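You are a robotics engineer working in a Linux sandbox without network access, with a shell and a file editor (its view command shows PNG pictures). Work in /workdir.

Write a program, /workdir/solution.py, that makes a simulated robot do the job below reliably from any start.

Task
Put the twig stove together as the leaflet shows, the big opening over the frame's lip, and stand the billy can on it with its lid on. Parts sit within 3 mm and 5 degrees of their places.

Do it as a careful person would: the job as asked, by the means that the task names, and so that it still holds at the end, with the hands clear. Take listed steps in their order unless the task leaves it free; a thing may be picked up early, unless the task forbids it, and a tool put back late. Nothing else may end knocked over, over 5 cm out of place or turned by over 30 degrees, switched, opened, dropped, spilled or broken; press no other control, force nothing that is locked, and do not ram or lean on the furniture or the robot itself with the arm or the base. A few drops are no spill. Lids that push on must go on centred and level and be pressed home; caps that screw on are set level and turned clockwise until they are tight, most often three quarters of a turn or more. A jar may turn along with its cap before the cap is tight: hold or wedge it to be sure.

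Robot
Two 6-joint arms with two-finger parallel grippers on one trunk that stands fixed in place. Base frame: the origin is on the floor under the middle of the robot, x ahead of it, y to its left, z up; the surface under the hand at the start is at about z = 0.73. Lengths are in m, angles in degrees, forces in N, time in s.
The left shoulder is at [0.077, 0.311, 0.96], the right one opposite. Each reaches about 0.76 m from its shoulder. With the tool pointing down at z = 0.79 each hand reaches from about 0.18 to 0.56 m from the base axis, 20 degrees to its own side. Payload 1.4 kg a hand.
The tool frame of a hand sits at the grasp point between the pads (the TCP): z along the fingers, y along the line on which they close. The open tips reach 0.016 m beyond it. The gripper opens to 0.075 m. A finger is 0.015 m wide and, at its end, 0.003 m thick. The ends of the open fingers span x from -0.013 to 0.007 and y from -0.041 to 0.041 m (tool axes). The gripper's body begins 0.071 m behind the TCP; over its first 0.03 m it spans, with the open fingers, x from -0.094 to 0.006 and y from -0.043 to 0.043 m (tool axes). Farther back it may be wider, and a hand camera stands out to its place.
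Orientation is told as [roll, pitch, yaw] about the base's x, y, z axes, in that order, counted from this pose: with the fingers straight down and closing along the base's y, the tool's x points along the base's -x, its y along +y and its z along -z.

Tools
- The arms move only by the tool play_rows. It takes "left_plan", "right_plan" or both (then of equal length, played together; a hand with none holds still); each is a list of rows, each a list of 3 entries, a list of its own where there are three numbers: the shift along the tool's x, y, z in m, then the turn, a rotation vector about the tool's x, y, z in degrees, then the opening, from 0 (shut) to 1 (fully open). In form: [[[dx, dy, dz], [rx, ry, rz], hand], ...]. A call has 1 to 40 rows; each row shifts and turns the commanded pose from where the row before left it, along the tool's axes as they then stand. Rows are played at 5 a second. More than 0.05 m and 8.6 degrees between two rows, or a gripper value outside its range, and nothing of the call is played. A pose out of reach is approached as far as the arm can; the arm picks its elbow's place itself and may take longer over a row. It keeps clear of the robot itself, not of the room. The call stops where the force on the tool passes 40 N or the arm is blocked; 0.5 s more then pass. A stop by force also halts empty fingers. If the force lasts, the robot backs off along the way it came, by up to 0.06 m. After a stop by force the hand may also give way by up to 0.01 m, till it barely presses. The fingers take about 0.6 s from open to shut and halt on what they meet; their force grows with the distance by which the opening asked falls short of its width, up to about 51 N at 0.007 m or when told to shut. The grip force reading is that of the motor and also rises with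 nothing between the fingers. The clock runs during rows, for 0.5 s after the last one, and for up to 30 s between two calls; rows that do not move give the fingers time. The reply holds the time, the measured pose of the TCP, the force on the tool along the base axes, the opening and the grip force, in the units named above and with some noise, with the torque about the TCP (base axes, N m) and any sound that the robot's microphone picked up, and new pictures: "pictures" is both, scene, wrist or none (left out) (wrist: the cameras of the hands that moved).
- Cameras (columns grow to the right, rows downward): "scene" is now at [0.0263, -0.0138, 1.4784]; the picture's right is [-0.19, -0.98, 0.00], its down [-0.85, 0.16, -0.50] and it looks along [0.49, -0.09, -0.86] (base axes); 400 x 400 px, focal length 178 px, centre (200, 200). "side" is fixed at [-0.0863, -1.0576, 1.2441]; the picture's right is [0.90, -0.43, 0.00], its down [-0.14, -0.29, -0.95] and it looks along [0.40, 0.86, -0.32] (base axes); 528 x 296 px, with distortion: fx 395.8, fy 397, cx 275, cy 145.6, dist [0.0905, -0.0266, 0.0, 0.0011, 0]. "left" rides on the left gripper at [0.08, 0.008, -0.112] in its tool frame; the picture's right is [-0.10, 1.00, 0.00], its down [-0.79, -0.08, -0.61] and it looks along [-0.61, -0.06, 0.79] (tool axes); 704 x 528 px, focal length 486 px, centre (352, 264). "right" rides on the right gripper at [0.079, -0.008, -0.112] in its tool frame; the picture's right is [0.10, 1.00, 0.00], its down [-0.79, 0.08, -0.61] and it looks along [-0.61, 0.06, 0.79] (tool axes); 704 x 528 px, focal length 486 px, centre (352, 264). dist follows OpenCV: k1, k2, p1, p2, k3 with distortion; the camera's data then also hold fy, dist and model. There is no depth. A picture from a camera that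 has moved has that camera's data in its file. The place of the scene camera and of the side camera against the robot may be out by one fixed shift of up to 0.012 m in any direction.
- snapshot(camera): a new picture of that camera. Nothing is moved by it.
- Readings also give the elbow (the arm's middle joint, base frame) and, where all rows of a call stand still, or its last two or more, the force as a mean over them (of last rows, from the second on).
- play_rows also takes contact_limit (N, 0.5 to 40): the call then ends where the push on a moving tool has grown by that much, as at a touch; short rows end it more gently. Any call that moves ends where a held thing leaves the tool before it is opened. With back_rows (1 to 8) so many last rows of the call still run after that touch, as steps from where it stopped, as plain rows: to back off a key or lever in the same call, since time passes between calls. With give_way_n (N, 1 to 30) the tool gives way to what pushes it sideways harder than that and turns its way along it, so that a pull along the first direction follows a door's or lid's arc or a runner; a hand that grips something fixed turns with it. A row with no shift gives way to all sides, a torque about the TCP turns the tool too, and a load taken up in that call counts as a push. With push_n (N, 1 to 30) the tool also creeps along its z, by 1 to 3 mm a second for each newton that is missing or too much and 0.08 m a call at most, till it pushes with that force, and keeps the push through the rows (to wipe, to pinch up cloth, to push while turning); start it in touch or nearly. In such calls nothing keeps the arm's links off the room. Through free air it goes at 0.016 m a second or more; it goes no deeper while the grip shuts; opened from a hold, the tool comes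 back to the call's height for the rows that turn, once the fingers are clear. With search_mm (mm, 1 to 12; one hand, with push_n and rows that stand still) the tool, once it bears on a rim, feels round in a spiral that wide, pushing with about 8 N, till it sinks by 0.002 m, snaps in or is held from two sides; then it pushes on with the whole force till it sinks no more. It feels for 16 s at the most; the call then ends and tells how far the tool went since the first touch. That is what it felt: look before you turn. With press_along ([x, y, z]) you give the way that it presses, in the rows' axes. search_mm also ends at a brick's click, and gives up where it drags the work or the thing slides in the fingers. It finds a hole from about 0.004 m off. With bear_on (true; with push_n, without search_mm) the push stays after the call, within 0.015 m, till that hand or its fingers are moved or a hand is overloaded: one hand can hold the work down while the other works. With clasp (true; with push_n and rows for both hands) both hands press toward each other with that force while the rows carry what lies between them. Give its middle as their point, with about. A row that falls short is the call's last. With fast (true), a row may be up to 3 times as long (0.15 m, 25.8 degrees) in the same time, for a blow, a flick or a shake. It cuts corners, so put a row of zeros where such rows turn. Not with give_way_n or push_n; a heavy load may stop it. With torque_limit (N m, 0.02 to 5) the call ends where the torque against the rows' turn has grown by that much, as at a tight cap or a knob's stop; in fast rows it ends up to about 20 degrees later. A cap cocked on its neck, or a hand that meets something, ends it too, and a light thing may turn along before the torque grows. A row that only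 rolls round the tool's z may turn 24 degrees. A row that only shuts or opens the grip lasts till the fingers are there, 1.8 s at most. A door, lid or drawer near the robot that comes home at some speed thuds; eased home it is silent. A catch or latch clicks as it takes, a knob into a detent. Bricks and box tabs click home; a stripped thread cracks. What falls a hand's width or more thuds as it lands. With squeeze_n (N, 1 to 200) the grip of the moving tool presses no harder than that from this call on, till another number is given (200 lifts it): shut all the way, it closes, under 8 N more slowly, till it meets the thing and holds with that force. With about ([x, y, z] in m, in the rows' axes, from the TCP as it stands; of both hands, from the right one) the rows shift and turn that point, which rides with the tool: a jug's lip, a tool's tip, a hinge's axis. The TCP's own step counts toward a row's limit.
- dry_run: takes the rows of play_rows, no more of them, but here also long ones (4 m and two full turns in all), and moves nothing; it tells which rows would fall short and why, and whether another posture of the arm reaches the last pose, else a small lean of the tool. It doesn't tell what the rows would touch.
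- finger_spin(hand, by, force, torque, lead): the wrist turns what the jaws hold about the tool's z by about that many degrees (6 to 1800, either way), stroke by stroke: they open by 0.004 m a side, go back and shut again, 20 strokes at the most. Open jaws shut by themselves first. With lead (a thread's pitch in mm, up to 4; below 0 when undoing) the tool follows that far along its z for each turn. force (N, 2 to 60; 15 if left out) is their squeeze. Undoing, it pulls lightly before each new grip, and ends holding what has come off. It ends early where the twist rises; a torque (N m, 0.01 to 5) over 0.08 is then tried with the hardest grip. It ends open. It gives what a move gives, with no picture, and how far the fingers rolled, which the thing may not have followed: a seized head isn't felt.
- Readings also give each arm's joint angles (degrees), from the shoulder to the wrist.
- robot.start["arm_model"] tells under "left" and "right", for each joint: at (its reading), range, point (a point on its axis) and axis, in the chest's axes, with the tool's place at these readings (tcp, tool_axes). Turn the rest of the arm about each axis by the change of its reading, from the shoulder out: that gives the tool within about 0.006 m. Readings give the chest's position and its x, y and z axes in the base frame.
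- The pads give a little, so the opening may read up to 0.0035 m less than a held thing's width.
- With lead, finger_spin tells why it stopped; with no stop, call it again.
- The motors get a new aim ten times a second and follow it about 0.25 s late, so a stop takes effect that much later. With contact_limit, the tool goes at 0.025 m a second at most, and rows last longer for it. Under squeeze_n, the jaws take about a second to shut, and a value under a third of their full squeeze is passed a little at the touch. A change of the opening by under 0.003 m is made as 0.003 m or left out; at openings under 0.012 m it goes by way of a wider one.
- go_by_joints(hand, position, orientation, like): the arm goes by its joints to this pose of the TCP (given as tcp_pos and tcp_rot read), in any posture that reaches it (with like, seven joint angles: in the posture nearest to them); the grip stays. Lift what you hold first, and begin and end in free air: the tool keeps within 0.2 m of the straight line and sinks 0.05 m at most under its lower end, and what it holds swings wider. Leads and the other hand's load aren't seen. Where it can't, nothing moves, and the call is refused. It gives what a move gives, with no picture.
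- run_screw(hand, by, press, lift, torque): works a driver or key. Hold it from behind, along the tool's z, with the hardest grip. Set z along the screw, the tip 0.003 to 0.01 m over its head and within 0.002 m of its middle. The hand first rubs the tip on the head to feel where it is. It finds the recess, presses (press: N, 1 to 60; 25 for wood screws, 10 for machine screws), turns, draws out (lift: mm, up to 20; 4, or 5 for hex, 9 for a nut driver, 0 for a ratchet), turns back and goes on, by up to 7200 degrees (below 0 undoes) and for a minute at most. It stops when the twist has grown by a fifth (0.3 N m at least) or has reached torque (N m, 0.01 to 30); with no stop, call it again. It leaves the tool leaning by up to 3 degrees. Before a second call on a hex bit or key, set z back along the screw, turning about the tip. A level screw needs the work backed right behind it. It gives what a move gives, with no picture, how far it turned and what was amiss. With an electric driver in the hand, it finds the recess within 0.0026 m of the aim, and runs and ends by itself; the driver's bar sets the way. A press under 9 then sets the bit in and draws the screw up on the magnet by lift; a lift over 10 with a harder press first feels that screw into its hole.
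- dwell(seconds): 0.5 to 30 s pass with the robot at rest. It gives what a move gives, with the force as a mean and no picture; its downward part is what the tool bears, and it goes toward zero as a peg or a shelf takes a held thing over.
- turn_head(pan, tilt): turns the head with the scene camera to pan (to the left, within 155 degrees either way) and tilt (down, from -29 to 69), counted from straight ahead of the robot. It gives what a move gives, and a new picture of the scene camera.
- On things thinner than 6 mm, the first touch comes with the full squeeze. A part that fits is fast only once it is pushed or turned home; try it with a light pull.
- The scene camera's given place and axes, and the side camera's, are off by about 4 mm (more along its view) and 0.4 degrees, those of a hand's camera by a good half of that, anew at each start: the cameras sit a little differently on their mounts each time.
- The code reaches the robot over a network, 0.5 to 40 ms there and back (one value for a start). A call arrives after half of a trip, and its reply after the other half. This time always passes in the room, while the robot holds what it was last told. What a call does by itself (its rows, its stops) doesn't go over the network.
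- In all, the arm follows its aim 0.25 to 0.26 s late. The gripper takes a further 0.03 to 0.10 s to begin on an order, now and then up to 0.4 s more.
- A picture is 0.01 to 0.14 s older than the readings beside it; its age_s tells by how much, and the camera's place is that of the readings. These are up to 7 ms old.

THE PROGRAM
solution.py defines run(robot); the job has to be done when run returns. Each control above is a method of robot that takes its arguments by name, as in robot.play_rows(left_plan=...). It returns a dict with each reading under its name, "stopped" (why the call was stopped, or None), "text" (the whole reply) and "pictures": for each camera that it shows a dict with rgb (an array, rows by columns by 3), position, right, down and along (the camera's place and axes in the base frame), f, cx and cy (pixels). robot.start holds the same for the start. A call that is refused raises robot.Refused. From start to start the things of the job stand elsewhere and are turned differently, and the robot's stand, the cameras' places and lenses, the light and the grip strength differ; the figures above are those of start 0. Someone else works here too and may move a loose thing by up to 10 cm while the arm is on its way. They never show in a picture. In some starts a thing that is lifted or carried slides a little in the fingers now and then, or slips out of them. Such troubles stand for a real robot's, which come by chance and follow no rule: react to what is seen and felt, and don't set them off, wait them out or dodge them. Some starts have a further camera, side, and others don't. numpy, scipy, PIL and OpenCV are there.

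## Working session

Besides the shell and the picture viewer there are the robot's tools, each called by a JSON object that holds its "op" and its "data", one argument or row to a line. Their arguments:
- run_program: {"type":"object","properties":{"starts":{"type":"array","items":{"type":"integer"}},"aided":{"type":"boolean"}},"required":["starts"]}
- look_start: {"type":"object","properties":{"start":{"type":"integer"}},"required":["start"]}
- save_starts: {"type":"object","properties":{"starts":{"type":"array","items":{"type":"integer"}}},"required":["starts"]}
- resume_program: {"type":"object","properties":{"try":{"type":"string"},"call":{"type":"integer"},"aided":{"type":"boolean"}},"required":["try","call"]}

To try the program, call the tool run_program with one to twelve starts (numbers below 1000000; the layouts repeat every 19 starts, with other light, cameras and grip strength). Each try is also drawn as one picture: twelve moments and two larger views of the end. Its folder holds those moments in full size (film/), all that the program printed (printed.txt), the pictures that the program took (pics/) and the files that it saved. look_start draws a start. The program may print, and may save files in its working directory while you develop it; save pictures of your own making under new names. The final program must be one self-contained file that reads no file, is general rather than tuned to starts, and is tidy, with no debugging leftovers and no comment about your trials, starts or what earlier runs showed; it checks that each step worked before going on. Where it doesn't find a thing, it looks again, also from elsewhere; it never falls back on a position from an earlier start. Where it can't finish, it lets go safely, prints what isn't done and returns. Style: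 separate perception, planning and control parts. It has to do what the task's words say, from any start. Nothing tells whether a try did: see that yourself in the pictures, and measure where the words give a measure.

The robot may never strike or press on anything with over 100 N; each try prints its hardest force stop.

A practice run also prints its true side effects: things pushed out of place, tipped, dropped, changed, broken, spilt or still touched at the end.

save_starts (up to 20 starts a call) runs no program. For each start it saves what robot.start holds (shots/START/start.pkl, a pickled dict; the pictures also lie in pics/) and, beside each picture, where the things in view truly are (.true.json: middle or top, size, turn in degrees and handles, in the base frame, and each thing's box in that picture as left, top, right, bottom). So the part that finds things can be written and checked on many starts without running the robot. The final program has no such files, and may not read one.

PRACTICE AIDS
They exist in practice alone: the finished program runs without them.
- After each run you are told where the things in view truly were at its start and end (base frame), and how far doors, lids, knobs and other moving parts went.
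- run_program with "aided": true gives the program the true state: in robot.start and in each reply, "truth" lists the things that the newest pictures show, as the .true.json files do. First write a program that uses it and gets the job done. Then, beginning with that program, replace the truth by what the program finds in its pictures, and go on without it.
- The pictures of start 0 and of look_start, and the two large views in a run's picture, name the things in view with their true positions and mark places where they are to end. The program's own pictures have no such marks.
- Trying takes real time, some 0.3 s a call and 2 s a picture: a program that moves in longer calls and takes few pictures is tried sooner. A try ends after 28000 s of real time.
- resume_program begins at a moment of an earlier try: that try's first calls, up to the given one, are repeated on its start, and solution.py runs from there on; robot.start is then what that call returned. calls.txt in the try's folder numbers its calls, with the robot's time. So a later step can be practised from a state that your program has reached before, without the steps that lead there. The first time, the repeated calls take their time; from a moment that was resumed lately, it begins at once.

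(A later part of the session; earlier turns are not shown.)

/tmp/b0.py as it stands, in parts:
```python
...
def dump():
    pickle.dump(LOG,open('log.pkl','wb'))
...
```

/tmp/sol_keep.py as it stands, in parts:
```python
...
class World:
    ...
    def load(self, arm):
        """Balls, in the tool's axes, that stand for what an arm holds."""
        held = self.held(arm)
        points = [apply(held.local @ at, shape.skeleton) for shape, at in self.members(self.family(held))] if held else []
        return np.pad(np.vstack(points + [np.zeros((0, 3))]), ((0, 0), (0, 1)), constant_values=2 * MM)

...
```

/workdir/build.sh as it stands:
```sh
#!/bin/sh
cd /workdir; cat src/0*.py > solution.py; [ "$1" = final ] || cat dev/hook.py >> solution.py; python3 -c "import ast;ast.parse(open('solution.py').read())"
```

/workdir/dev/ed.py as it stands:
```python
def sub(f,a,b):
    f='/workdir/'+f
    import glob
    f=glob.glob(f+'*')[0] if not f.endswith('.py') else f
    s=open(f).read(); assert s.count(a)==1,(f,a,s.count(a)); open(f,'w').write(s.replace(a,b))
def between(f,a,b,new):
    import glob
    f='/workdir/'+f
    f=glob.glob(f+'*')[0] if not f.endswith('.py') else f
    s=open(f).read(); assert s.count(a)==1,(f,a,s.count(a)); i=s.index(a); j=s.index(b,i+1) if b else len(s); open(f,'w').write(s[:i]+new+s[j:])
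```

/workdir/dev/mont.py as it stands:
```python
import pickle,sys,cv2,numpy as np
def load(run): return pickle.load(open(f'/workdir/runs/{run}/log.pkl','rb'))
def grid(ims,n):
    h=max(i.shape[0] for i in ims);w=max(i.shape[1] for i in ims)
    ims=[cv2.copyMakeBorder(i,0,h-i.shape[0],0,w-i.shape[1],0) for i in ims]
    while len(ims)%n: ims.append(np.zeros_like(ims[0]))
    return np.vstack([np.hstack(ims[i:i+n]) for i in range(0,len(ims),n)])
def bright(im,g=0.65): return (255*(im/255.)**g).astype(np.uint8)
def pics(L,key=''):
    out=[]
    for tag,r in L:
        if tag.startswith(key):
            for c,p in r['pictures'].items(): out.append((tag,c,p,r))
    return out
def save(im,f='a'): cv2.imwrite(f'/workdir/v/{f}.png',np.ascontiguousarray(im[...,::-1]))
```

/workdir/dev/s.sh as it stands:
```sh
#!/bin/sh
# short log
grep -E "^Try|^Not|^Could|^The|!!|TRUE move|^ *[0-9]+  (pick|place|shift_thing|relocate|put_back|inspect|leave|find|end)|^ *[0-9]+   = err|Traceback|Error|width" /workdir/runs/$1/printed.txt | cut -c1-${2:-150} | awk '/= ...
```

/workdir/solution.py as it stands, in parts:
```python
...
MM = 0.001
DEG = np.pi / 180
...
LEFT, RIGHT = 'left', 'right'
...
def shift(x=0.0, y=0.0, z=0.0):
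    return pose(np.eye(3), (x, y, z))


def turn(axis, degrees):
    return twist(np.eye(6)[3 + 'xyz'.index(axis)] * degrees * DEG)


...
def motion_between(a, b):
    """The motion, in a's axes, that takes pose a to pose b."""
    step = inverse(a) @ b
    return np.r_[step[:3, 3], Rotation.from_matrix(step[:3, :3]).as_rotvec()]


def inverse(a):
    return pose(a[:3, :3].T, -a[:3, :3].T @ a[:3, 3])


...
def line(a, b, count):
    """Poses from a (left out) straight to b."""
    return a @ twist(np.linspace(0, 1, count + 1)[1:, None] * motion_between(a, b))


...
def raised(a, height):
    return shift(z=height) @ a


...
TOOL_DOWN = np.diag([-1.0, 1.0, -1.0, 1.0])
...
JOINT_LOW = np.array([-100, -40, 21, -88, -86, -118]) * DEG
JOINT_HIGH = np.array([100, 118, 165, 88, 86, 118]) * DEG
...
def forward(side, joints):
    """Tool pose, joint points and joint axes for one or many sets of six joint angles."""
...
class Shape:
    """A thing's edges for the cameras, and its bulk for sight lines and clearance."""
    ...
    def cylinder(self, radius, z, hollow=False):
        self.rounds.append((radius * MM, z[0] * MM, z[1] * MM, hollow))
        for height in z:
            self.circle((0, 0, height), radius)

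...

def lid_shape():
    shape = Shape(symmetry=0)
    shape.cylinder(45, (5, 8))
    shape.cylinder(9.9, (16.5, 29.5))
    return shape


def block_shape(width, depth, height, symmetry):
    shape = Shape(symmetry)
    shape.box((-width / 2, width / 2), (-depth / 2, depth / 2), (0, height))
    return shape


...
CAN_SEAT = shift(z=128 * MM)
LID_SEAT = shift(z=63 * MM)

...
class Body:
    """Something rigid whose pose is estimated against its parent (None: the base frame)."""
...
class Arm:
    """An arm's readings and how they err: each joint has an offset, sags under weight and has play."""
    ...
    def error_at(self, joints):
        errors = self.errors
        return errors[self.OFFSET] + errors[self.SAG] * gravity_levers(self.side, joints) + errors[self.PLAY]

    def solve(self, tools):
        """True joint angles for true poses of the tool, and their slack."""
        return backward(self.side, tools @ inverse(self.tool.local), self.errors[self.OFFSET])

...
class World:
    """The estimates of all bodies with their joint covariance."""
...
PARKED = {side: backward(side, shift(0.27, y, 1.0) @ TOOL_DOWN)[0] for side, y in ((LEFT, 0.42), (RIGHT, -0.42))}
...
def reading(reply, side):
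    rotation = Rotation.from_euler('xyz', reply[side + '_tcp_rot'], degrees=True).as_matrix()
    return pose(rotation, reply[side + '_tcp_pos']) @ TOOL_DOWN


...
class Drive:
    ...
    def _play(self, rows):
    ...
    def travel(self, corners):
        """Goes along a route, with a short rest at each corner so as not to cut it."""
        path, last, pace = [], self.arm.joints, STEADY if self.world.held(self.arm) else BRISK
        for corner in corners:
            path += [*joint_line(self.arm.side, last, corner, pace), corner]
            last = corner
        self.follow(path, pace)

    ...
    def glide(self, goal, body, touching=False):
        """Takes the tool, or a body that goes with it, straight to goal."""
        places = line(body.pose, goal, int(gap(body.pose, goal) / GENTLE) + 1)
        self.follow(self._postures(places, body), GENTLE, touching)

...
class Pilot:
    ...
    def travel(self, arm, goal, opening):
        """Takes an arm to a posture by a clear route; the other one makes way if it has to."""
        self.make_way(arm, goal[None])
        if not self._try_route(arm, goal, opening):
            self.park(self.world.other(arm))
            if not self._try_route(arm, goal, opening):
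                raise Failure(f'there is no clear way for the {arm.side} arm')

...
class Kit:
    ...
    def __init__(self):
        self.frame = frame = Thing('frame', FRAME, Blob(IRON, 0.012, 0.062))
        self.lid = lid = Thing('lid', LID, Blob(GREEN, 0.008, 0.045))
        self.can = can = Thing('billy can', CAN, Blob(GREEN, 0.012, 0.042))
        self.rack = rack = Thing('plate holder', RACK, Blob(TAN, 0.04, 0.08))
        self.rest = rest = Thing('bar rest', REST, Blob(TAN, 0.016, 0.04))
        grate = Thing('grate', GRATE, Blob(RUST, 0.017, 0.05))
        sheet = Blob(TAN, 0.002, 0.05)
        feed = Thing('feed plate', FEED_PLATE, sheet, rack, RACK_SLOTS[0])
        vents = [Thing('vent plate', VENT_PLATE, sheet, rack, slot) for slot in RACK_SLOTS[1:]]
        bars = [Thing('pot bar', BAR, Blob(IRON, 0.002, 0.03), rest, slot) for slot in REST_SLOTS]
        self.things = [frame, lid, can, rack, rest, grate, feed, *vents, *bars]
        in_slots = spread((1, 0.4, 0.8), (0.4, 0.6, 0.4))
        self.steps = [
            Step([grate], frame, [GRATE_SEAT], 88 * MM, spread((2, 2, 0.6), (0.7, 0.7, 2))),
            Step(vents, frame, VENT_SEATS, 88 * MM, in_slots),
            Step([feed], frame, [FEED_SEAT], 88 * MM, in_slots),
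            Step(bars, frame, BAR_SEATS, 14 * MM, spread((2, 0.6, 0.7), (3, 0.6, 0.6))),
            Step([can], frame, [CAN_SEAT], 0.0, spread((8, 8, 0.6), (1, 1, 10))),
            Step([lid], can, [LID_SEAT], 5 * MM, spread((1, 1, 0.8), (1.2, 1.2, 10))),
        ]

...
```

```bash
cd /workdir; python3 - <<'E'
import sys; sys.path.insert(0,'dev')
from ed import *
between('src/03','def lid_shape():','def block_shape','''def lid_shape():
    shape = Shape(symmetry=0)
    for radius, heights in ((40.2, (0.4, 7)), (44.75, (7.1, 9.8)), (6.8, (10, 18)), (9.7, (18, 29.6))):
        shape.cylinder(radius, heights)
    return shape


''')
sub('src/03','LID_SEAT = shift(z=63 * MM)','LID_SEAT = shift(z=61 * MM)')
sub('src/09','[LID_SEAT], 5 * MM','[LID_SEAT], 7 * MM')
E
cat > dev/id2.py <<'E'

import pickle,time
F0=np.array([0.12, 0.45, 0.3, 0.28, 0.18, 0.12]) * DEG; SLIGHT=0.15*DEG
class D2(Drive):
    def follow(self, path, pace, touching=False):
        arm, rows, path = self.arm, [], np.array(path)
        ways, behind = [], arm.joints
        for posture in path:
            behind = np.clip(behind, posture - SLIGHT, posture + SLIGHT)
            ways.append((posture - behind) / SLIGHT)
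        commands = np.clip(path - arm.error_at(path) + self.lag + self.F * np.array(ways), JOINT_LOW, JOINT_HIGH)
        for target in forward(arm.side, commands).tool:
            motion = motion_between(self.command, target)
            count = int(max(np.linalg.norm(motion[:3]) / (1.3 * pace), np.linalg.norm(motion[3:]) / (8 * DEG))) + 1
            for place in line(self.command, target, count):
                rows.append(motion_between(self.command, place))
                self.command = place
        self._play(rows + [np.zeros(6)])
        self.log.append((path[-1]-arm.joints,self.lag))
        if not touching:
            self.lag = np.clip(self.lag + self.G * (path[-1]-arm.joints), -4 * DEG, 4 * DEG)
def run(robot):
    arms = [Arm(side, reading(robot.start, side), robot.start['pictures'][side]) for side in (LEFT, RIGHT)]
    world=World(arms,[]);rnd=np.random.default_rng(int(abs(robot.start['left_tcp_pos'][0])*1e4));OUT=[]
    V={'old':(0*F0,.85),'f':(F0,.85),'fg':(F0,np.array([.85,1,.5,.5,.85,.85])),'Fg':(1.5*F0,np.array([.7,.7,.4,.4,.7,.7]))}
    for arm,sg in zip(arms,(1,-1)):
        d=D2(robot,world,arm);d.log=[];d.F,d.G=V['old'];d.travel([PARKED[arm.side]])
        n=0
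        while n<7:
            tilt=rnd.choice([10,20,28,36,43]);tool=shift(rnd.uniform(.42,.6),sg*rnd.uniform(.0,.15),.985)@turn('z',rnd.uniform(-90,90))@turn('y',-tilt)@TOOL_DOWN
            j,s=arm.solve(np.array([tool,raised(tool,.05)]))
            if s.min()<5: continue
            n+=1
            seat=shift(*tool[:3,3])@shift(z=-.07);body=Body(arm.tool,inverse(tool)@seat,None)
            for name in rnd.permutation(list(V)):
                d.F,d.G=V[name]
                far=arm.solve((shift(*rnd.normal(size=3)*.02)@shift(-.04,sg*.03,.06)@tool)[None])[0][0]
                d.travel([far]);d.travel([j[1]]);d.log=[];errs=[]
                for h in (30,20,14,9,5.5,2.5,-1,-4):
                    d.glide(raised(seat,h*MM),body);errs.append(motion_between(raised(seat,h*MM),body.pose))
                d.glide(raised(seat,30*MM),body);errs.append(motion_between(raised(seat,30*MM),body.pose))
                d.glide(raised(seat,0*MM),body);errs.append(motion_between(raised(seat,0*MM),body.pose))
                OUT.append((name,arm.side,tilt,np.array(errs),d.log))
        d.travel([PARKED[arm.side]])
    pickle.dump(OUT,open('log.pkl','wb'))
E
cat src/0[1-8]* dev/id2.py > solution.py; python3 -c "import solution"
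```

```text
(no output)
```

{"op": "run_program", "data": {
  "starts": [0,1,2]
}}

```text
start 0: the program ran to its end; ended at 880 s after 676 calls; force stops 0; side effects: none; picture: runs/018_start0/film.png
truly, at the start (base frame, m): stove frame middle [0.543, -0.038, 0.78], turned -68.0 degrees; fire grate middle [0.346, -0.157, 0.749], turned -138.0 degrees; feed plate middle [0.433, 0.131, 0.786], turned -72.0 degrees; vent plate middle [0.48, 0.147, 0.786], turned -72.0 degrees; vent plate middle [0.528, 0.162, 0.786], turned -72.0 degrees; vent plate middle [0.575, 0.178, 0.786], turned -72.0 degrees; pot bar middle [0.3, 0.054, 0.747], turned -101.0 degrees; pot bar middle [0.341, 0.046, 0.747], turned -101.0 degrees; billy can middle [0.528, -0.247, 0.764], turned -173.0 degrees; billy lid middle [0.383, -0.311, 0.745], turned -171.0 degrees; flower head middle [0.307, 0.475, 0.738], turned -86.0 degrees; flower head middle [0.307, 0.41, 0.738], turned -95.0 degrees; flower head middle [0.37, 0.475, 0.738], turned 93.0 degrees; flower head middle [0.37, 0.41, 0.738], turned -86.0 degrees; flower head middle [0.433, 0.475, 0.738], turned -95.0 degrees; bar rest middle [0.32, 0.05, 0.738], turned -101.0 degrees
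truly, at the end (base frame, m): stove frame middle [0.543, -0.038, 0.78], turned -68.0 degrees; fire grate middle [0.346, -0.157, 0.749], turned -138.0 degrees; feed plate middle [0.433, 0.131, 0.786], turned -72.0 degrees; vent plate middle [0.48, 0.147, 0.786], turned -72.0 degrees; vent plate middle [0.528, 0.162, 0.786], turned -72.0 degrees; vent plate middle [0.575, 0.178, 0.786], turned -72.0 degrees; pot bar middle [0.3, 0.054, 0.747], turned -101.0 degrees; pot bar middle [0.341, 0.046, 0.747], turned -101.0 degrees; billy can middle [0.528, -0.247, 0.764], turned -173.0 degrees; billy lid middle [0.383, -0.311, 0.745], turned -171.0 degrees; flower head middle [0.307, 0.41, 0.738], turned -95.0 degrees; flower head middle [0.307, 0.475, 0.738], turned -86.0 degrees; flower head middle [0.37, 0.41, 0.738], turned -86.0 degrees; flower head middle [0.37, 0.475, 0.738], turned 93.0 degrees; flower head middle [0.433, 0.41, 0.738], turned 93.0 degrees; flower head middle [0.433, 0.475, 0.738], turned -95.0 degrees

start 1: the program ran to its end; ended at 907 s after 676 calls; force stops 0; side effects: none; picture: runs/018_start1/film.png
truly, at the start (base frame, m): stove frame middle [0.602, -0.042, 0.78], turned -71.0 degrees; fire grate middle [0.372, -0.22, 0.749], turned -97.0 degrees; feed plate middle [0.381, 0.174, 0.786], turned -106.0 degrees; vent plate middle [0.429, 0.161, 0.786], turned -106.0 degrees; vent plate middle [0.477, 0.147, 0.786], turned -106.0 degrees; vent plate middle [0.525, 0.134, 0.786], turned -106.0 degrees; pot bar middle [0.365, -0.094, 0.747], turned -58.0 degrees; pot bar middle [0.4, -0.072, 0.747], turned -58.0 degrees; billy can middle [0.541, -0.258, 0.764], turned 110.0 degrees; billy lid middle [0.365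, -0.361, 0.745], turned -128.0 degrees; flower head middle [0.357, 0.425, 0.738], turned -86.0 degrees; bar rest middle [0.383, -0.083, 0.738], turned -58.0 degrees; flower head middle [0.357, 0.36, 0.738], turned -95.0 degrees; flower head middle [0.42, 0.425, 0.738], turned 93.0 degrees; flower head middle [0.42, 0.36, 0.738], turned -86.0 degrees; cell tray middle [0.405, 0.565, 0.739], turned -92.0 degrees
truly, at the end (base frame, m): stove frame middle [0.602, -0.042, 0.78], turned -71.0 degrees; fire grate middle [0.372, -0.22, 0.749], turned -97.0 degrees; feed plate middle [0.381, 0.174, 0.786], turned -106.0 degrees; vent plate middle [0.429, 0.161, 0.786], turned -106.0 degrees; vent plate middle [0.477, 0.147, 0.786], turned -106.0 degrees; vent plate middle [0.525, 0.134, 0.786], turned -106.0 degrees; pot bar middle [0.365, -0.094, 0.747], turned -58.0 degrees; pot bar middle [0.4, -0.072, 0.747], turned -58.0 degrees; billy can middle [0.541, -0.258, 0.764], turned 110.0 degrees; billy lid middle [0.365, -0.361, 0.745], turned -128.0 degrees; flower head middle [0.357, 0.425, 0.738], turned -86.0 degrees; flower head middle [0.357, 0.36, 0.738], turned -95.0 degrees; flower head middle [0.42, 0.425, 0.738], turned 93.0 degrees; flower head middle [0.42, 0.36, 0.738], turned -86.0 degrees; cell tray middle [0.405, 0.565, 0.739], turned -92.0 degrees; flower head middle [0.483, 0.425, 0.738], turned -95.0 degrees

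start 2: the program ran to its end; ended at 2006 s after 700 calls; force stops 0; side effects: none; picture: runs/018_start2/film.png
truly, at the start (base frame, m): stove frame middle [0.602, 0.02, 0.78], turned -77.0 degrees; fire grate middle [0.387, -0.097, 0.749], turned -93.0 degrees; feed plate middle [0.483, 0.241, 0.786], turned -76.0 degrees; vent plate middle [0.531, 0.253, 0.786], turned -76.0 degrees; vent plate middle [0.58, 0.265, 0.786], turned -76.0 degrees; vent plate middle [0.628, 0.277, 0.786], turned -76.0 degrees; pot bar middle [0.362, 0.162, 0.747], turned -89.0 degrees; pot bar middle [0.404, 0.163, 0.747], turned -89.0 degrees; billy can middle [0.522, -0.181, 0.764], turned 103.0 degrees; billy lid middle [0.368, -0.251, 0.745], turned -112.0 degrees; bar rest middle [0.383, 0.162, 0.738], turned -89.0 degrees; flower head middle [0.357, 0.46, 0.738], turned -95.0 degrees; plate holder middle [0.558, 0.26, 0.741], turned -76.0 degrees; flower head middle [0.42, 0.46, 0.738], turned -86.0 degrees; flower head middle [0.483, 0.46, 0.738], turned 93.0 degrees; drier end middle [0.592, 0.442, 0.828], turned -90.0 degrees
truly, at the end (base frame, m): stove frame middle [0.602, 0.02, 0.78], turned -77.0 degrees; fire grate middle [0.387, -0.097, 0.749], turned -93.0 degrees; feed plate middle [0.483, 0.241, 0.786], turned -76.0 degrees; vent plate middle [0.531, 0.253, 0.786], turned -76.0 degrees; vent plate middle [0.58, 0.265, 0.786], turned -76.0 degrees; vent plate middle [0.628, 0.277, 0.786], turned -76.0 degrees; pot bar middle [0.362, 0.162, 0.747], turned -89.0 degrees; pot bar middle [0.404, 0.163, 0.747], turned -89.0 degrees; billy can middle [0.522, -0.181, 0.764], turned 103.0 degrees; billy lid middle [0.368, -0.251,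 0.745], turned -112.0 degrees; flower head middle [0.357, 0.46, 0.738], turned -95.0 degrees; flower head middle [0.357, 0.525, 0.738], turned -86.0 degrees; flower head middle [0.42, 0.46, 0.738], turned -86.0 degrees; flower head middle [0.42, 0.525, 0.738], turned 93.0 degrees; cell tray middle [0.405, 0.666, 0.739], turned -92.0 degrees; flower head middle [0.483, 0.46, 0.738], turned 93.0 degrees
```

```bash
cd /workdir; ./build.sh; cd dev; cat > id2s.py <<'E'
from lib import *
np.set_printoptions(precision=1,floatmode='fixed',sign=' ')
for run in sys.argv[1:]:
  O=pickle.load(open(f'/workdir/runs/{run}/log.pkl','rb'));print(run)
  for name in dict.fromkeys(sorted(o[0] for o in O)):
    E=np.array([o[3] for o in O if o[0]==name]);lat=np.hypot(E[...,0],E[...,1])/MM
    print('%4s'%name,'lat rms',np.sqrt((lat**2).mean(0)),'z rms',np.sqrt((E[...,2]**2).mean(0))/MM,'last4 %.2f z %.2f'%(np.sqrt((lat[:,4:8]**2).mean()),np.sqrt((E[:,4:8,2]**2).mean())/MM))
    J=np.array([[l[0] for l in o[4]] for o in O if o[0]==name])/DEG
    print('      joint rms',np.round(np.sqrt((J[:,4:8]**2).mean((0,1)))*100),'up',np.round(np.sqrt((J[:,8]**2).mean(0))*100),'down',np.round(np.sqrt((J[:,9]**2).mean(0))*100))
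E
OMP_NUM_THREADS=1 python3 id2s.py 018_start0 018_start1 018_start2
```

```text
018_start0
  Fg lat rms [ 0.9  0.9  0.5  0.8  0.7  0.8  0.8  1.0  0.9  1.1] z rms [ 1.8  1.2  1.4  1.4  1.0  1.2  1.4  1.4  1.1  1.0] last4 0.82 z 1.28Traceback (most recent call last):
  File "/workdir/dev/id2s.py", line 8, in <module>
    J=np.array([[l[0] for l in o[4]] for o in O if o[0]==name])/DEG
      ~~~~~~~~^^^^^^^^^^^^^^^^^^^^^^^^^^^^^^^^^^^^^^^^^^^^^^^^^
ValueError: setting an array element with a sequence. The requested array has an inhomogeneous shape after 1 dimensions. The detected shape was (14,) + inhomogeneous part.
```

```bash
cd /workdir/dev; sed -i 's/for l in o\[4\]\]/for l in o[4][:10]]/' id2s.py; OMP_NUM_THREADS=1 python3 id2s.py 018_start0 018_start1 018_start2
```

```text
018_start0
  Fg lat rms [ 0.9  0.9  0.5  0.8  0.7  0.8  0.8  1.0  0.9  1.1] z rms [ 1.8  1.2  1.4  1.4  1.0  1.2  1.4  1.4  1.1  1.0] last4 0.82 z 1.28
      joint rms [  8.0  13.0  36.0  30.0  11.0   7.0] up [  7.0  26.0  41.0  33.0   7.0  11.0] down [ 11.0  26.0  41.0  30.0  22.0  11.0]
   f lat rms [ 1.3  0.8  0.8  0.6  0.7  1.0  1.0  0.6  1.1  1.2] z rms [ 2.5  1.5  1.2  1.5  0.8  1.6  1.6  1.5  2.9  2.6] last4 0.84 z 1.40
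      joint rms [  6.0  17.0  35.0  29.0  15.0  12.0] up [  8.0  52.0  61.0  39.0  10.0  13.0] down [  4.0  43.0  65.0  43.0  10.0   8.0]
  fg lat rms [ 1.0  0.7  0.7  0.7  0.8  0.9  0.9  0.8  1.0  1.1] z rms [ 2.5  1.7  1.4  1.5  1.2  1.2  1.1  1.3  2.3  3.0] last4 0.86 z 1.21
      joint rms [  5.0  14.0  35.0  30.0  12.0   9.0] up [  7.0  56.0  66.0  46.0   9.0   9.0] down [  7.0  49.0  39.0  35.0  10.0  13.0]
 old lat rms [ 1.8  1.2  0.8  0.8  0.7  0.7  1.0  0.9  1.2  1.4] z rms [ 5.3  3.3  2.0  2.3  1.9  1.6  1.8  1.9  4.4  4.7] last4 0.85 z 1.81
      joint rms [  6.0  23.0  43.0  36.0  15.0  11.0] up [   7.0   90.0  102.0   82.0    9.0   10.0] down [  6.0  45.0  71.0  62.0   7.0   9.0]
018_start1
  Fg lat rms [ 1.5  1.1  1.1  0.8  1.1  1.1  1.2  0.9  1.3  1.4] z rms [ 2.1  1.2  1.3  1.0  1.8  0.9  1.8  1.6  1.5  1.2] last4 1.08 z 1.56
      joint rms [  8.0  13.0  42.0  36.0  12.0  10.0] up [  9.0  20.0  48.0  30.0  16.0  10.0] down [  9.0  25.0  49.0  38.0  14.0  13.0]
   f lat rms [ 1.7  1.2  1.1  1.0  0.8  0.8  0.8  0.7  1.0  1.5] z rms [ 2.8  2.0  1.2  1.3  1.8  0.9  2.1  1.5  3.1  3.0] last4 0.78 z 1.66
      joint rms [  6.0  11.0  43.0  36.0  11.0  10.0] up [  6.0  48.0  62.0  47.0  11.0  10.0] down [  9.0  32.0  73.0  49.0  10.0  10.0]
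  fg lat rms [ 1.5  1.0  1.1  0.7  0.8  1.0  1.0  0.7  1.5  1.5] z rms [ 3.9  1.9  2.0  1.3  1.2  1.7  1.7  1.6  3.0  3.2] last4 0.90 z 1.56
      joint rms [  9.0  20.0  44.0  35.0  11.0  14.0] up [  9.0  33.0  53.0  40.0   7.0  11.0] down [ 10.0  32.0  53.0  26.0  10.0  15.0]
 old lat rms [ 1.9  1.1  1.0  0.9  0.8  1.0  0.9  0.8  1.5  1.0] z rms [ 5.9  3.3  3.0  2.7  2.0  2.7  2.2  1.5  5.4  3.3] last4 0.88 z 2.13
      joint rms [  6.0  21.0  37.0  32.0  15.0  10.0] up [  7.0  99.0  88.0  86.0  12.0   9.0] down [  7.0  52.0  81.0  77.0   9.0  14.0]
018_start2
  Fg lat rms [ 74.7  91.9  69.8  83.1  70.2  71.2  70.8  71.2  70.5  82.0] z rms [ 28.5  43.8  25.7  31.8  24.1  23.7  24.1  23.9  23.4  37.1] last4 70.85 z 23.94
      joint rms [  357.0  1499.0  1505.0   176.0   131.0   187.0] up [  349.0  1509.0  1568.0   202.0   129.0   178.0] down [  550.0  1632.0  1434.0   696.0   134.0   347.0]
   f lat rms [ 66.9  75.3  64.0  78.4  63.4  63.7  63.8  63.2  62.4  63.0] z rms [ 27.1  34.4  27.1  37.5  26.5  27.1  26.7  27.1  27.2  28.6] last4 63.51 z 26.87
      joint rms [  333.0  1393.0  1319.0   156.0   132.0   186.0] up [  321.0  1420.0  1391.0   180.0   135.0   182.0] down [  335.0  1401.0  1297.0   145.0   132.0   177.0]
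  fg lat rms [ 70.9  71.8  70.0  75.6  67.7  80.8  65.0  66.2  65.3  65.6] z rms [ 34.5  37.7  34.3  42.9  30.3  47.5  26.1  25.5  25.6  26.9] last4 70.22 z 33.57
      joint rms [  352.0  1516.0  1375.0   305.0   133.0   235.0] up [  334.0  1478.0  1485.0   164.0   134.0   175.0] down [  343.0  1463.0  1407.0   147.0   127.0   170.0]
 old lat rms [ 75.6  79.9  71.6  82.8  71.0  70.9  70.3  71.0  70.3  84.7] z rms [ 31.4  38.2  29.1  41.9  26.3  26.4  26.3  26.2  26.3  43.7] last4 70.82 z 26.32
      joint rms [  350.0  1555.0  1456.0   299.0   202.0   231.0] up [  346.0  1569.0  1530.0   304.0   204.0   236.0] down [  356.0  1768.0  1375.0   623.0   195.0   225.0]
```

```bash
cd /workdir/dev; cat > t.py <<'E'
from lib import *
np.set_printoptions(precision=1,floatmode='fixed',sign=' ')
O=pickle.load(open(f'/workdir/runs/018_start2/log.pkl','rb'))
for i,o in enumerate(O): print(i,o[0],o[1],o[2],(o[3][[0,4,9],:3]/MM).ravel(),o[4][4][0]/DEG,o[4][4][1]/DEG)
E
OMP_NUM_THREADS=1 python3 t.py | head -60; head -c 600 ../runs/018_start2/calls.txt
```

```text
0 old left 43 [ -2.8  -0.5 -11.6  -0.4  -0.2  -0.8  -0.4   0.1  -4.0] [ 0.0 -0.1  0.1 -0.2 -0.0  0.1] [-0.2 -1.4  1.5 -1.3  0.5  0.1]
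1 Fg left 43 [-0.5  0.3 -1.1  0.0 -0.6 -1.9 -0.6  0.7 -0.3] [-0.0  0.2 -0.8  0.7  0.1 -0.2] [-0.1 -0.2  0.0 -0.1  0.1  0.3]
2 fg left 43 [-2.0  0.6 -6.1  0.3 -0.3  1.8 -1.1 -0.0 -7.2] [ 0.0 -0.2  0.7 -0.5  0.0  0.1] [-0.2 -0.3 -0.3 -0.1  0.2  0.3]
3 f left 43 [-0.0 -1.3 -4.4  0.4  0.3 -0.8 -1.1 -0.2 -5.0] [-0.0  0.0 -0.3  0.3 -0.1 -0.0] [ 0.1 -0.7  0.8 -0.8  0.0 -0.0]
4 f left 43 [-37.7  58.5  29.8 -58.3  74.6  46.1 -59.1  74.2  53.3] [ -1.2  21.7 -20.7  -0.2  -0.1   3.4] [-4.0  4.0 -4.0  4.0  2.5  4.0]
5 Fg left 43 [-94.8  90.7  65.8 -90.0  92.9  36.8 -88.2  95.6  39.0] [ -0.0  28.6 -30.4   0.6   0.1   1.2] [-0.3  4.0 -4.0 -2.0 -2.0  4.0]
6 fg left 43 [-86.1 113.2  94.9 -75.9  91.8  76.5 -71.0  75.1  52.8] [ -1.7  27.3 -20.3  -4.4   0.7   4.7] [-4.0  4.0 -4.0 -4.0  0.9  4.0]
7 old left 43 [-106.1   87.2   82.3  -83.4   70.8   55.4 -149.5  134.4  140.4] [  1.8  27.8 -25.9   0.0  -0.1   0.7] [ 4.0  4.0 -4.0 -4.0  0.2  2.3]
8 fg left 36 [-48.6  94.4  30.3 -79.7  67.3  20.9 -83.3  66.3  18.7] [ -0.3  22.0 -24.9   0.4  -4.7  -5.7] [ 0.2  4.0 -4.0  1.2 -4.0 -4.0]
9 old left 36 [-90.1  69.5  18.5 -84.2  70.7  22.1 -87.8  72.9  20.1] [  0.0  22.8 -25.4  -0.2  -5.5  -6.2] [ 0.4  4.0 -4.0  1.9 -4.0 -4.0]
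10 f left 36 [-91.3  72.5  17.0 -86.2  70.0  18.0 -85.5  68.4  20.0] [ -0.2  22.3 -25.6  -0.3  -4.7  -6.0] [ 0.2  4.0 -4.0  2.4 -4.0 -4.0]
11 Fg left 36 [-91.9  71.0  15.8 -86.6  71.1  17.2 -84.2  67.2  18.9] [ -0.3  22.4 -25.8  -0.3  -4.7  -6.0] [ 0.2  4.0 -4.0  2.5 -4.0 -4.0]
12 old left 36 [-87.0  64.0  47.6 -87.7  67.8  43.8 -86.3  65.8  46.6] [ -0.0  23.3 -12.9 -11.0  -5.4  -5.7] [ 4.0  4.0 -4.0 -4.0 -4.0 -4.0]
13 Fg left 36 [-40.6  71.3  45.2 -38.1  59.8  51.5 -37.2  57.1  53.8] [-5.1 17.1 -7.5 -5.3 -0.2 -0.0] [-4.0  4.0 -4.0 -4.0 -3.5 -0.4]
14 f left 36 [-38.1  60.4  52.8 -39.6  61.5  49.9 -37.1  61.6  54.2] [-5.5 17.1 -7.7 -5.6  0.2 -0.1] [-4.0  4.0 -4.0 -4.0 -3.4 -0.4]
15 fg left 36 [-39.1  60.6  52.6 -39.9  60.7  52.1 -38.2  60.0  53.4] [-5.4 17.3 -7.5 -5.7  0.4  0.2] [-4.0  4.0 -4.0 -4.0 -3.5 -0.5]
16 Fg left 36 [-45.2  75.4  37.0 -49.1  78.9  33.7 -46.7  78.3  35.3] [ -6.3  19.5 -19.2  -0.2   0.2   0.2] [-4.0  4.0 -4.0 -0.9 -3.0 -0.0]
17 fg left 36 [-56.5  80.3  33.2 -51.5  81.8  34.7 -49.9  80.9  35.4] [ -6.5  19.9 -19.4  -0.8   0.0   0.4] [-4.0  4.0 -4.0 -0.5 -2.8 -0.2]
18 f left 36 [-54.1  80.7  34.0 -52.4  81.2  34.3 -53.6  81.6  34.9] [ -6.3  20.3 -20.0  -0.3   0.1   0.3] [-4.0  4.0 -4.0 -0.6 -2.9 -0.3]
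19 old left 36 [-54.6  81.4  36.4 -52.1  82.1  37.2 -54.4  82.9  36.3] [ -6.5  20.8 -20.1  -0.2   0.1   0.1] [-4.0  4.0 -4.0 -0.3 -2.9 -0.4]
20 old left 28 [-75.8  89.3  36.4 -64.6  85.9  38.4 -67.9  86.0  39.2] [ -8.7  21.3 -21.0  -0.2  -0.2  -0.1] [-4.0  4.0 -4.0 -0.2 -1.7  1.6]
21 f left 28 [-71.2  83.8  36.2 -63.5  83.9  36.8 -65.7  83.1  36.9] [ -8.6  21.1 -21.1   0.2   0.0   0.1] [-4.0  4.0 -4.0 -0.4 -2.2  1.6]
22 fg left 28 [-67.4  82.8  34.9 -65.8  83.2  35.5 -65.3  84.3  36.4] [ -8.6  20.9 -21.0  -0.3   0.2   0.1] [-4.0  4.0 -4.0  0.2 -2.3  1.4]
23 Fg left 28 [-80.4  80.0  32.6 -86.7  85.2  30.4 -83.8  83.3  34.0] [ -7.9  24.7 -26.6   0.4   0.1   1.3] [-4.0  4.0 -4.0 -2.5  1.4  4.0]
24 Fg left 43 [-102.2   98.0   48.0  -83.0   66.2   41.7 -148.5  129.3  109.9] [ -7.0  22.7 -20.9  -3.5   0.6   3.0] [-4.0  4.0 -4.0 -4.0  3.1  4.0]
25 old left 43 [-91.4  69.8  38.4 -92.1  69.5  36.7 -92.4  69.3  37.7] [ -7.1  25.5 -25.3  -1.2   0.0   1.8] [-4.0  4.0 -4.0 -4.0  4.0  4.0]
26 fg left 43 [ -98.7   53.3   39.5 -101.5   53.5   37.4  -99.2   53.8   38.2] [ -4.4  26.8 -26.7   0.0   0.0  -0.2] [-4.0  4.0 -4.0 -3.8  4.0  3.8]
27 f left 43 [-111.5   71.2   61.9  -88.3   38.4   48.0  -84.7   38.2   51.1] [ -2.9  24.0 -21.8  -0.7   0.8  -0.6] [-4.0  4.0 -4.0 -4.0  4.0  4.0]
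28 old right 28 [ 0.2  0.7 -6.6 -0.1 -0.6 -0.3  1.0  0.4  1.8] [ 0.0 -0.0 -0.0 -0.0  0.1  0.1] [-0.0 -0.8  0.3 -0.2  0.0 -0.0]
29 f right 28 [ 1.6  0.4 -3.7 -0.5 -0.2 -2.4  0.4  1.0 -1.4] [ 0.0 -0.4  0.2 -0.2 -0.1 -0.1] [ 0.0 -0.2  0.3 -0.4  0.0 -0.1]
30 fg right 28 [ 0.3 -0.5  2.8  0.1  0.3  0.5 -0.6  0.4 -2.9] [-0.0 -0.1  0.2 -0.1  0.0 -0.0] [ 0.0 -0.5  0.2 -0.2 -0.2 -0.0]
31 Fg right 28 [ 1.7  0.3 -1.1  0.0 -0.2  1.2  0.7  0.0 -0.9] [ 0.0 -0.0  0.3 -0.3 -0.0 -0.1] [ 0.1 -0.1 -0.2  0.2 -0.1 -0.0]
32 f right 36 [ 0.6  0.6 -0.9 -0.2  0.0  0.2  2.2  0.5 -1.0] [-0.0 -0.2  0.3 -0.3  0.0  0.0] [-0.2 -0.3  0.2 -0.2 -0.2  0.3]
33 old right 36 [-0.5  0.5 -1.0  0.4 -0.1  0.0  1.3 -0.2  1.7] [-0.0  0.0 -0.1  0.1  0.2  0.3] [ 0.1 -0.8  0.3 -0.4 -0.5 -0.0]
34 fg right 36 [ 0.8  0.8 -4.3 -0.4  0.1  1.3 -0.2 -0.4 -2.3] [-0.1  0.1  0.2 -0.3  0.1  0.2] [-0.2 -0.6  0.3 -0.3  0.1  0.3]
35 Fg right 36 [ 0.8 -0.5 -0.5  0.1  0.0 -0.5  0.8  1.2 -0.6] [ 0.0  0.0 -0.1  0.2 -0.0 -0.0] [ 0.0  0.1 -0.2  0.1 -0.2 -0.1]
36 old right 43 [ 0.9  1.0  5.3 -1.3 -0.6 -1.5  0.1 -0.8  3.9] [ 0.0 -0.0 -0.1 -0.1 -0.2 -0.1] [-0.2  0.1  0.7 -0.6 -0.0  0.2]
37 f right 43 [ 1.7  0.6  1.9  0.0  0.3  2.2  0.3 -0.3  2.5] [-0.0 -0.0  0.5 -0.5 -0.0 -0.0] [-0.0 -0.0  0.1 -0.1  0.1 -0.0]
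38 fg right 43 [ 1.3 -0.2  1.9 -0.5 -0.4 -0.1  1.7  1.7  5.4] [-0.0 -0.0  0.1 -0.2  0.0 -0.0] [ 0.1 -0.2 -0.1  0.0 -0.1 -0.2]
39 Fg right 43 [ 0.5  0.1  0.1 -0.5  0.0 -2.1 -0.1  0.5 -0.4] [-0.0  0.1 -0.5  0.5 -0.0 -0.0] [-0.1 -0.3  0.2 -0.2  0.0  0.1]
40 old right 43 [ 2.0  2.6  0.2  1.6  0.9  3.1  0.4  0.9  3.4] [ 0.0  0.3  0.0  0.3 -0.0 -0.0] [-0.1 -0.6  0.5 -0.7 -0.2  0.0]
41 f right 43 [ 1.1  1.5 -2.5 -0.6  0.5 -2.7  1.3  0.7  3.2] [ 0.0  0.1 -0.7  0.6 -0.3  0.0] [ 0.0 -0.6  0.7 -0.5 -0.2  0.0]
42 Fg right 43 [-0.1  0.7  1.1  0.3  0.3  2.1 -1.6 -0.8 -1.6] [-0.0  0.1  0.2 -0.1  0.0 -0.0] [-0.1 -0.1 -0.0  0.1 -0.1  0.1]
43 fg right 43 [ 0.5 -0.1  3.3  0.8  1.2  1.3  0.2  0.5  0.5] [-0.1  0.1  0.1  0.2  0.1  0.2] [ 0.0 -0.7  0.7 -0.6 -0.2 -0.1]
44 old right 28 [ 1.2  0.0 -6.9  0.1  0.1  0.2  0.6  0.5  5.3] [ 0.1 -0.1  0.3 -0.2 -0.3 -0.1] [ 0.0 -1.0  0.8 -0.7 -0.4 -0.2]
45 f right 28 [ 1.4  0.6 -0.5  0.8  1.7  2.4  0.3  0.1 -2.3] [-0.1  0.0  0.4 -0.1 -0.1  0.0] [-0.1 -0.0 -0.5  0.3  0.0  0.0]
46 fg right 28 [ 0.3  0.7 -4.2  0.1  0.1 -0.1  0.3  0.4 -4.3] [ 0.0 -0.1  0.1 -0.0 -0.0  0.0] [-0.0 -0.7  0.3 -0.2 -0.1  0.2]
47 Fg right 28 [ 1.0 -0.5  0.7  1.2 -0.9  1.4  0.7  0.1 -0.9] [-0.0  0.1  0.1 -0.0  0.5  0.1] [-0.0 -0.5  0.0  0.0 -0.3 -0.1]
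48 Fg right 43 [-0.7  1.1  0.6  1.1  0.0  0.7  1.5  0.8  3.0] [ 0.0 -0.0  0.1  0.1 -0.0 -0.2] [-0.1 -0.5 -0.1  0.1  0.2  0.2]
49 old right 43 [ 4.8  0.1  7.2 -0.7  0.3 -2.3  2.2  0.3  6.3] [-0.0 -0.1 -0.3  0.2 -0.0  0.1] [ 0.2 -0.3  0.7 -0.6 -0.5 -0.1]
50 f right 43 [ 0.7 -1.4  3.6 -0.0  0.2 -0.2  0.6 -0.2  2.2] [-0.1 -0.0  0.0 -0.0  0.1  0.0] [ 0.0 -0.2  0.5 -0.6 -0.1 -0.4]
51 fg right 43 [ 0.4 -1.2 -0.2  0.0 -1.1  1.8 -1.3  1.7  1.0] [ 0.1 -0.0  0.5 -0.7  0.1 -0.1] [-0.2 -0.7  0.4 -0.3  0.2 -0.2]
52 Fg right 36 [ 0.2  2.0  2.3  0.6  0.5  1.4 -0.2 -0.4  0.4] [ 0.0  0.0  0.2 -0.0 -0.1 -0.0] [-0.1 -0.4  0.5 -0.3 -0.1 -0.1]
53 f right 36 [ 0.3  0.5 -1.3  0.1  0.2 -1.2 -0.4 -0.4 -2.0] [-0.0  0.2 -0.6  0.5  0.0 -0.0] [ 0.0 -1.1  1.4 -1.0 -0.2 -0.1]
54 old right 36 [ 0.4 -0.7 -3.6 -0.1  0.4  0.5  0.5 -0.8  2.4] [-0.1  0.1 -0.2  0.2  0.0  0.0] [ 0.2 -1.6  1.7 -1.2 -0.4 -0.3]
55 fg right 36 [ 0.2  0.6 -0.8 -1.0 -0.8 -2.4  0.1  0.6 -2.1] [ 0.0 -0.0 -0.4  0.1 -0.1 -0.1] [-0.0 -0.8  0.8 -0.5 -0.1  0.0]
1 2.8 s play_rows
2 6.9 s play_rows
3 9.1 s play_rows
4 10.6 s play_rows
5 11.5 s play_rows
6 12.4 s play_rows
7 13.4 s play_rows
8 14.3 s play_rows
9 15.2 s play_rows
10 16.2 s play_rows
11 17.1 s play_rows
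12 18.8 s play_rows
13 20.8 s play_rows
14 22.5 s play_rows
15 24.6 s play_rows
16 26.2 s play_rows
17 27.3 s play_rows
18 28.2 s play_rows
19 29.1 s play_rows
20 30.3 s play_rows
21 31.2 s play_rows
22 32.1 s play_rows
23 33.1 s play_rows
24 34.8 s play_rows
25 36.5 s play_rows
26 38.0 s play_rows
27 40.0 s play_rows
28 41.5 s play_rows
29 42.4 s play_rows
30 43.4 s play_rows
31 44.3 s pl
```

```bash
cd /workdir; cat dev/dry.py; sh dev/s.sh 016_start15 | head -30; ls shots/15/pics; python3 -c "
import json,glob
for f in glob.glob('shots/15/pics/*scene*.true.json'):
    d=json.load(open(f)); d=d if isinstance(d,list) else d.get('things',d)
    for t in d: print(t['name'],t.get('centre'),t.get('yaw'))
"
```

```text
"""dry.py SEED LAYOUT... : the builder's decisions with a teleporting fitter; SEED>0 moves one thing by 5-10 cm"""
from fake import *
class R: start=pickle.load(open('/workdir/shots/0/start.pkl','rb'))
class Tele:
    def __init__(s,B): s.W=B.world;s.o=[];s.B=B
    def pick(s,arm,part,grip): part.parent,part.local=arm.tool,inverse(grip);s.o.append(f'{part.name[0]}{arm.side[0].upper()}{tilt(grip):.0f}')
    def place(s,arm,part,step,seat):
        m=merits(arm,(step.base.pose@seat@inverse(part.local))[None],[0,step.depth+HOVER])[0];s.o[-1]+='/%.0f'%m;part.parent,part.local=step.base,seat
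    def set_down(s,arm,part,place): part.parent,part.local=None,place;s.o.append('down')
    def shift_thing(s,k): s.o.append('[%s %s d%.0f r%.0f%s]'%(k.thing.name,k.arm.side[0],np.linalg.norm((k.goal-k.thing.pose)[:2,3])/MM,yaw_of(inverse(k.thing.pose)@k.goal),' carry'*(k.lift>0)));k.thing.local=k.goal@shift(*rng.normal(size=2)*3*MM)@turn('z',rng.normal()*3)
seed=int(sys.argv[1])
for s in map(int,sys.argv[2:]):
    rng=np.random.default_rng(seed*100+s);t0=time.time();o=layout(s);B=Builder(R);K=B.kit
    for k,t in dict(frame=K.frame,can=K.can,lid=K.lid,rack=K.rack,rest=K.rest,grate=K.things[5]).items(): t.local=t.home=o[k];t.lost=False
    for a in B.world.arms: B.world.take_reading(a,forward(a.side,PARKED[a.side]).tool)
    B.pilot.patch=Patch([apply(t.pose,t.shape.skeleton)[:,:2] for t in K.things[:6]],min(t['centre'][1] for t in kin.things(s)['flower head'])-.04)
    B.planner=BenchPlanner(B.world,B.pilot.patch);B.fitter=F=Tele(B)
    if seed:
        t=[K.frame,K.can,K.lid,K.things[5],K.frame][rng.integers(5)]
        for _ in range(200):
            a=rng.uniform(0,7);p=shift(*rng.uniform(.05,.1)*np.array([np.cos(a),np.sin(a)]))@t.pose
            if B.planner.room_for(t,p[None],B.world.scene())[0]>8*MM: F.o.append(f'<{t.name} to {p[:2,3].round(2)}>');t.local=p;break
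    try:
        for n in range(40):
            if not B.open_steps(): F.o.append('DONE');break
            B.work_on(B.open_steps())
    except Failure as f: F.o.append('FAIL '+str(f))
    print(s,*F.o,'%.0fs'%(time.time()-t0),flush=True)
   4  find frame
  17  find lid
  21  find billy can
  31  find plate holder
  43  find bar rest
  51  find grate
  99  shift_thing frame by right/frame m13 d[-240. -108.] r70 lift 0.085
Trying again: the fingers did not get round the frame.
 124  relocate frame 
 146  shift_thing frame by right/frame m13 d[-240. -108.] r60 lift 0.085
Trying again: the fingers did not get round the frame.
 162  relocate frame 
 182  shift_thing frame by right/frame m13 d[-240. -108.] r60 lift 0.085
Trying again: the fingers did not get round the frame.
 197  relocate frame 
 221  shift_thing frame by right/frame m13 d[-240.  -84.] r70 lift 0.085
 238    width 13.8
 243   TRUE move of stove frame [-37. -20.  15.] -71.0
 248   TRUE move of stove frame [26. 10. 39.] -71.0
 252   TRUE move of stove frame [-34. -16. -38.] -71.0
 252   TEXT t: 208.6 / left_tcp_pos: [0.5218, 0.0701, 0.9208] / left_tcp_rot: [-2.8, -22.2, -32.7] / left_contact_force: [-0.9, -0.2, 0.7] / left_mome
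 252   !! stopped in row 8 (right hand): the arm was blocked; the commanded pose is now the measured one []
 254   TRUE move of stove frame [3. 2. 0.] -71.0
 255   TRUE move of stove frame [ -7.  -2. -16.] -74.0
Trying again: the right arm was stopped (stopped in row 8 (right hand): the arm was blocked; the commanded pose is now the measured one).
 257  relocate frame 
 290  shift_thing frame by right/frame m14 d[-192.  -60.] r70 lift 0.085
Trying again: the fingers did not get round the frame.
 333  relocate frame 
 360  shift_thing frame by right/frame m14 d[-192.  -60.] r70 lift 0.085
000_left.json
000_left.png
000_left.true.json
000_right.json
000_right.png
000_right.true.json
000_scene.json
000_scene.png
000_scene.true.json
000_side.json
000_side.png
000_side.true.json
stove frame [0.64, -0.028, 0.78] -71.0
fire grate [0.543, -0.188, 0.749] -83.0
feed plate [0.409, 0.166, 0.786] -73.0
vent plate [0.456, 0.181, 0.786] -73.0
vent plate [0.504, 0.195, 0.786] -73.0
vent plate [0.552, 0.21, 0.786] -73.0
pot bar [0.456, 0.008, 0.747] -98.0
pot bar [0.497, 0.003, 0.747] -98.0
billy can [0.662, -0.198, 0.764] -89.0
billy lid [0.397, -0.282, 0.745] 20.0
flower head [0.407, 0.475, 0.738] -86.0
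flower head [0.407, 0.41, 0.738] -95.0
bar rest [0.476, 0.005, 0.738] -98.0
flower head [0.47, 0.475, 0.738] 93.0
flower head [0.47, 0.41, 0.738] -86.0
cell tray [0.455, 0.615, 0.739] -92.0
```

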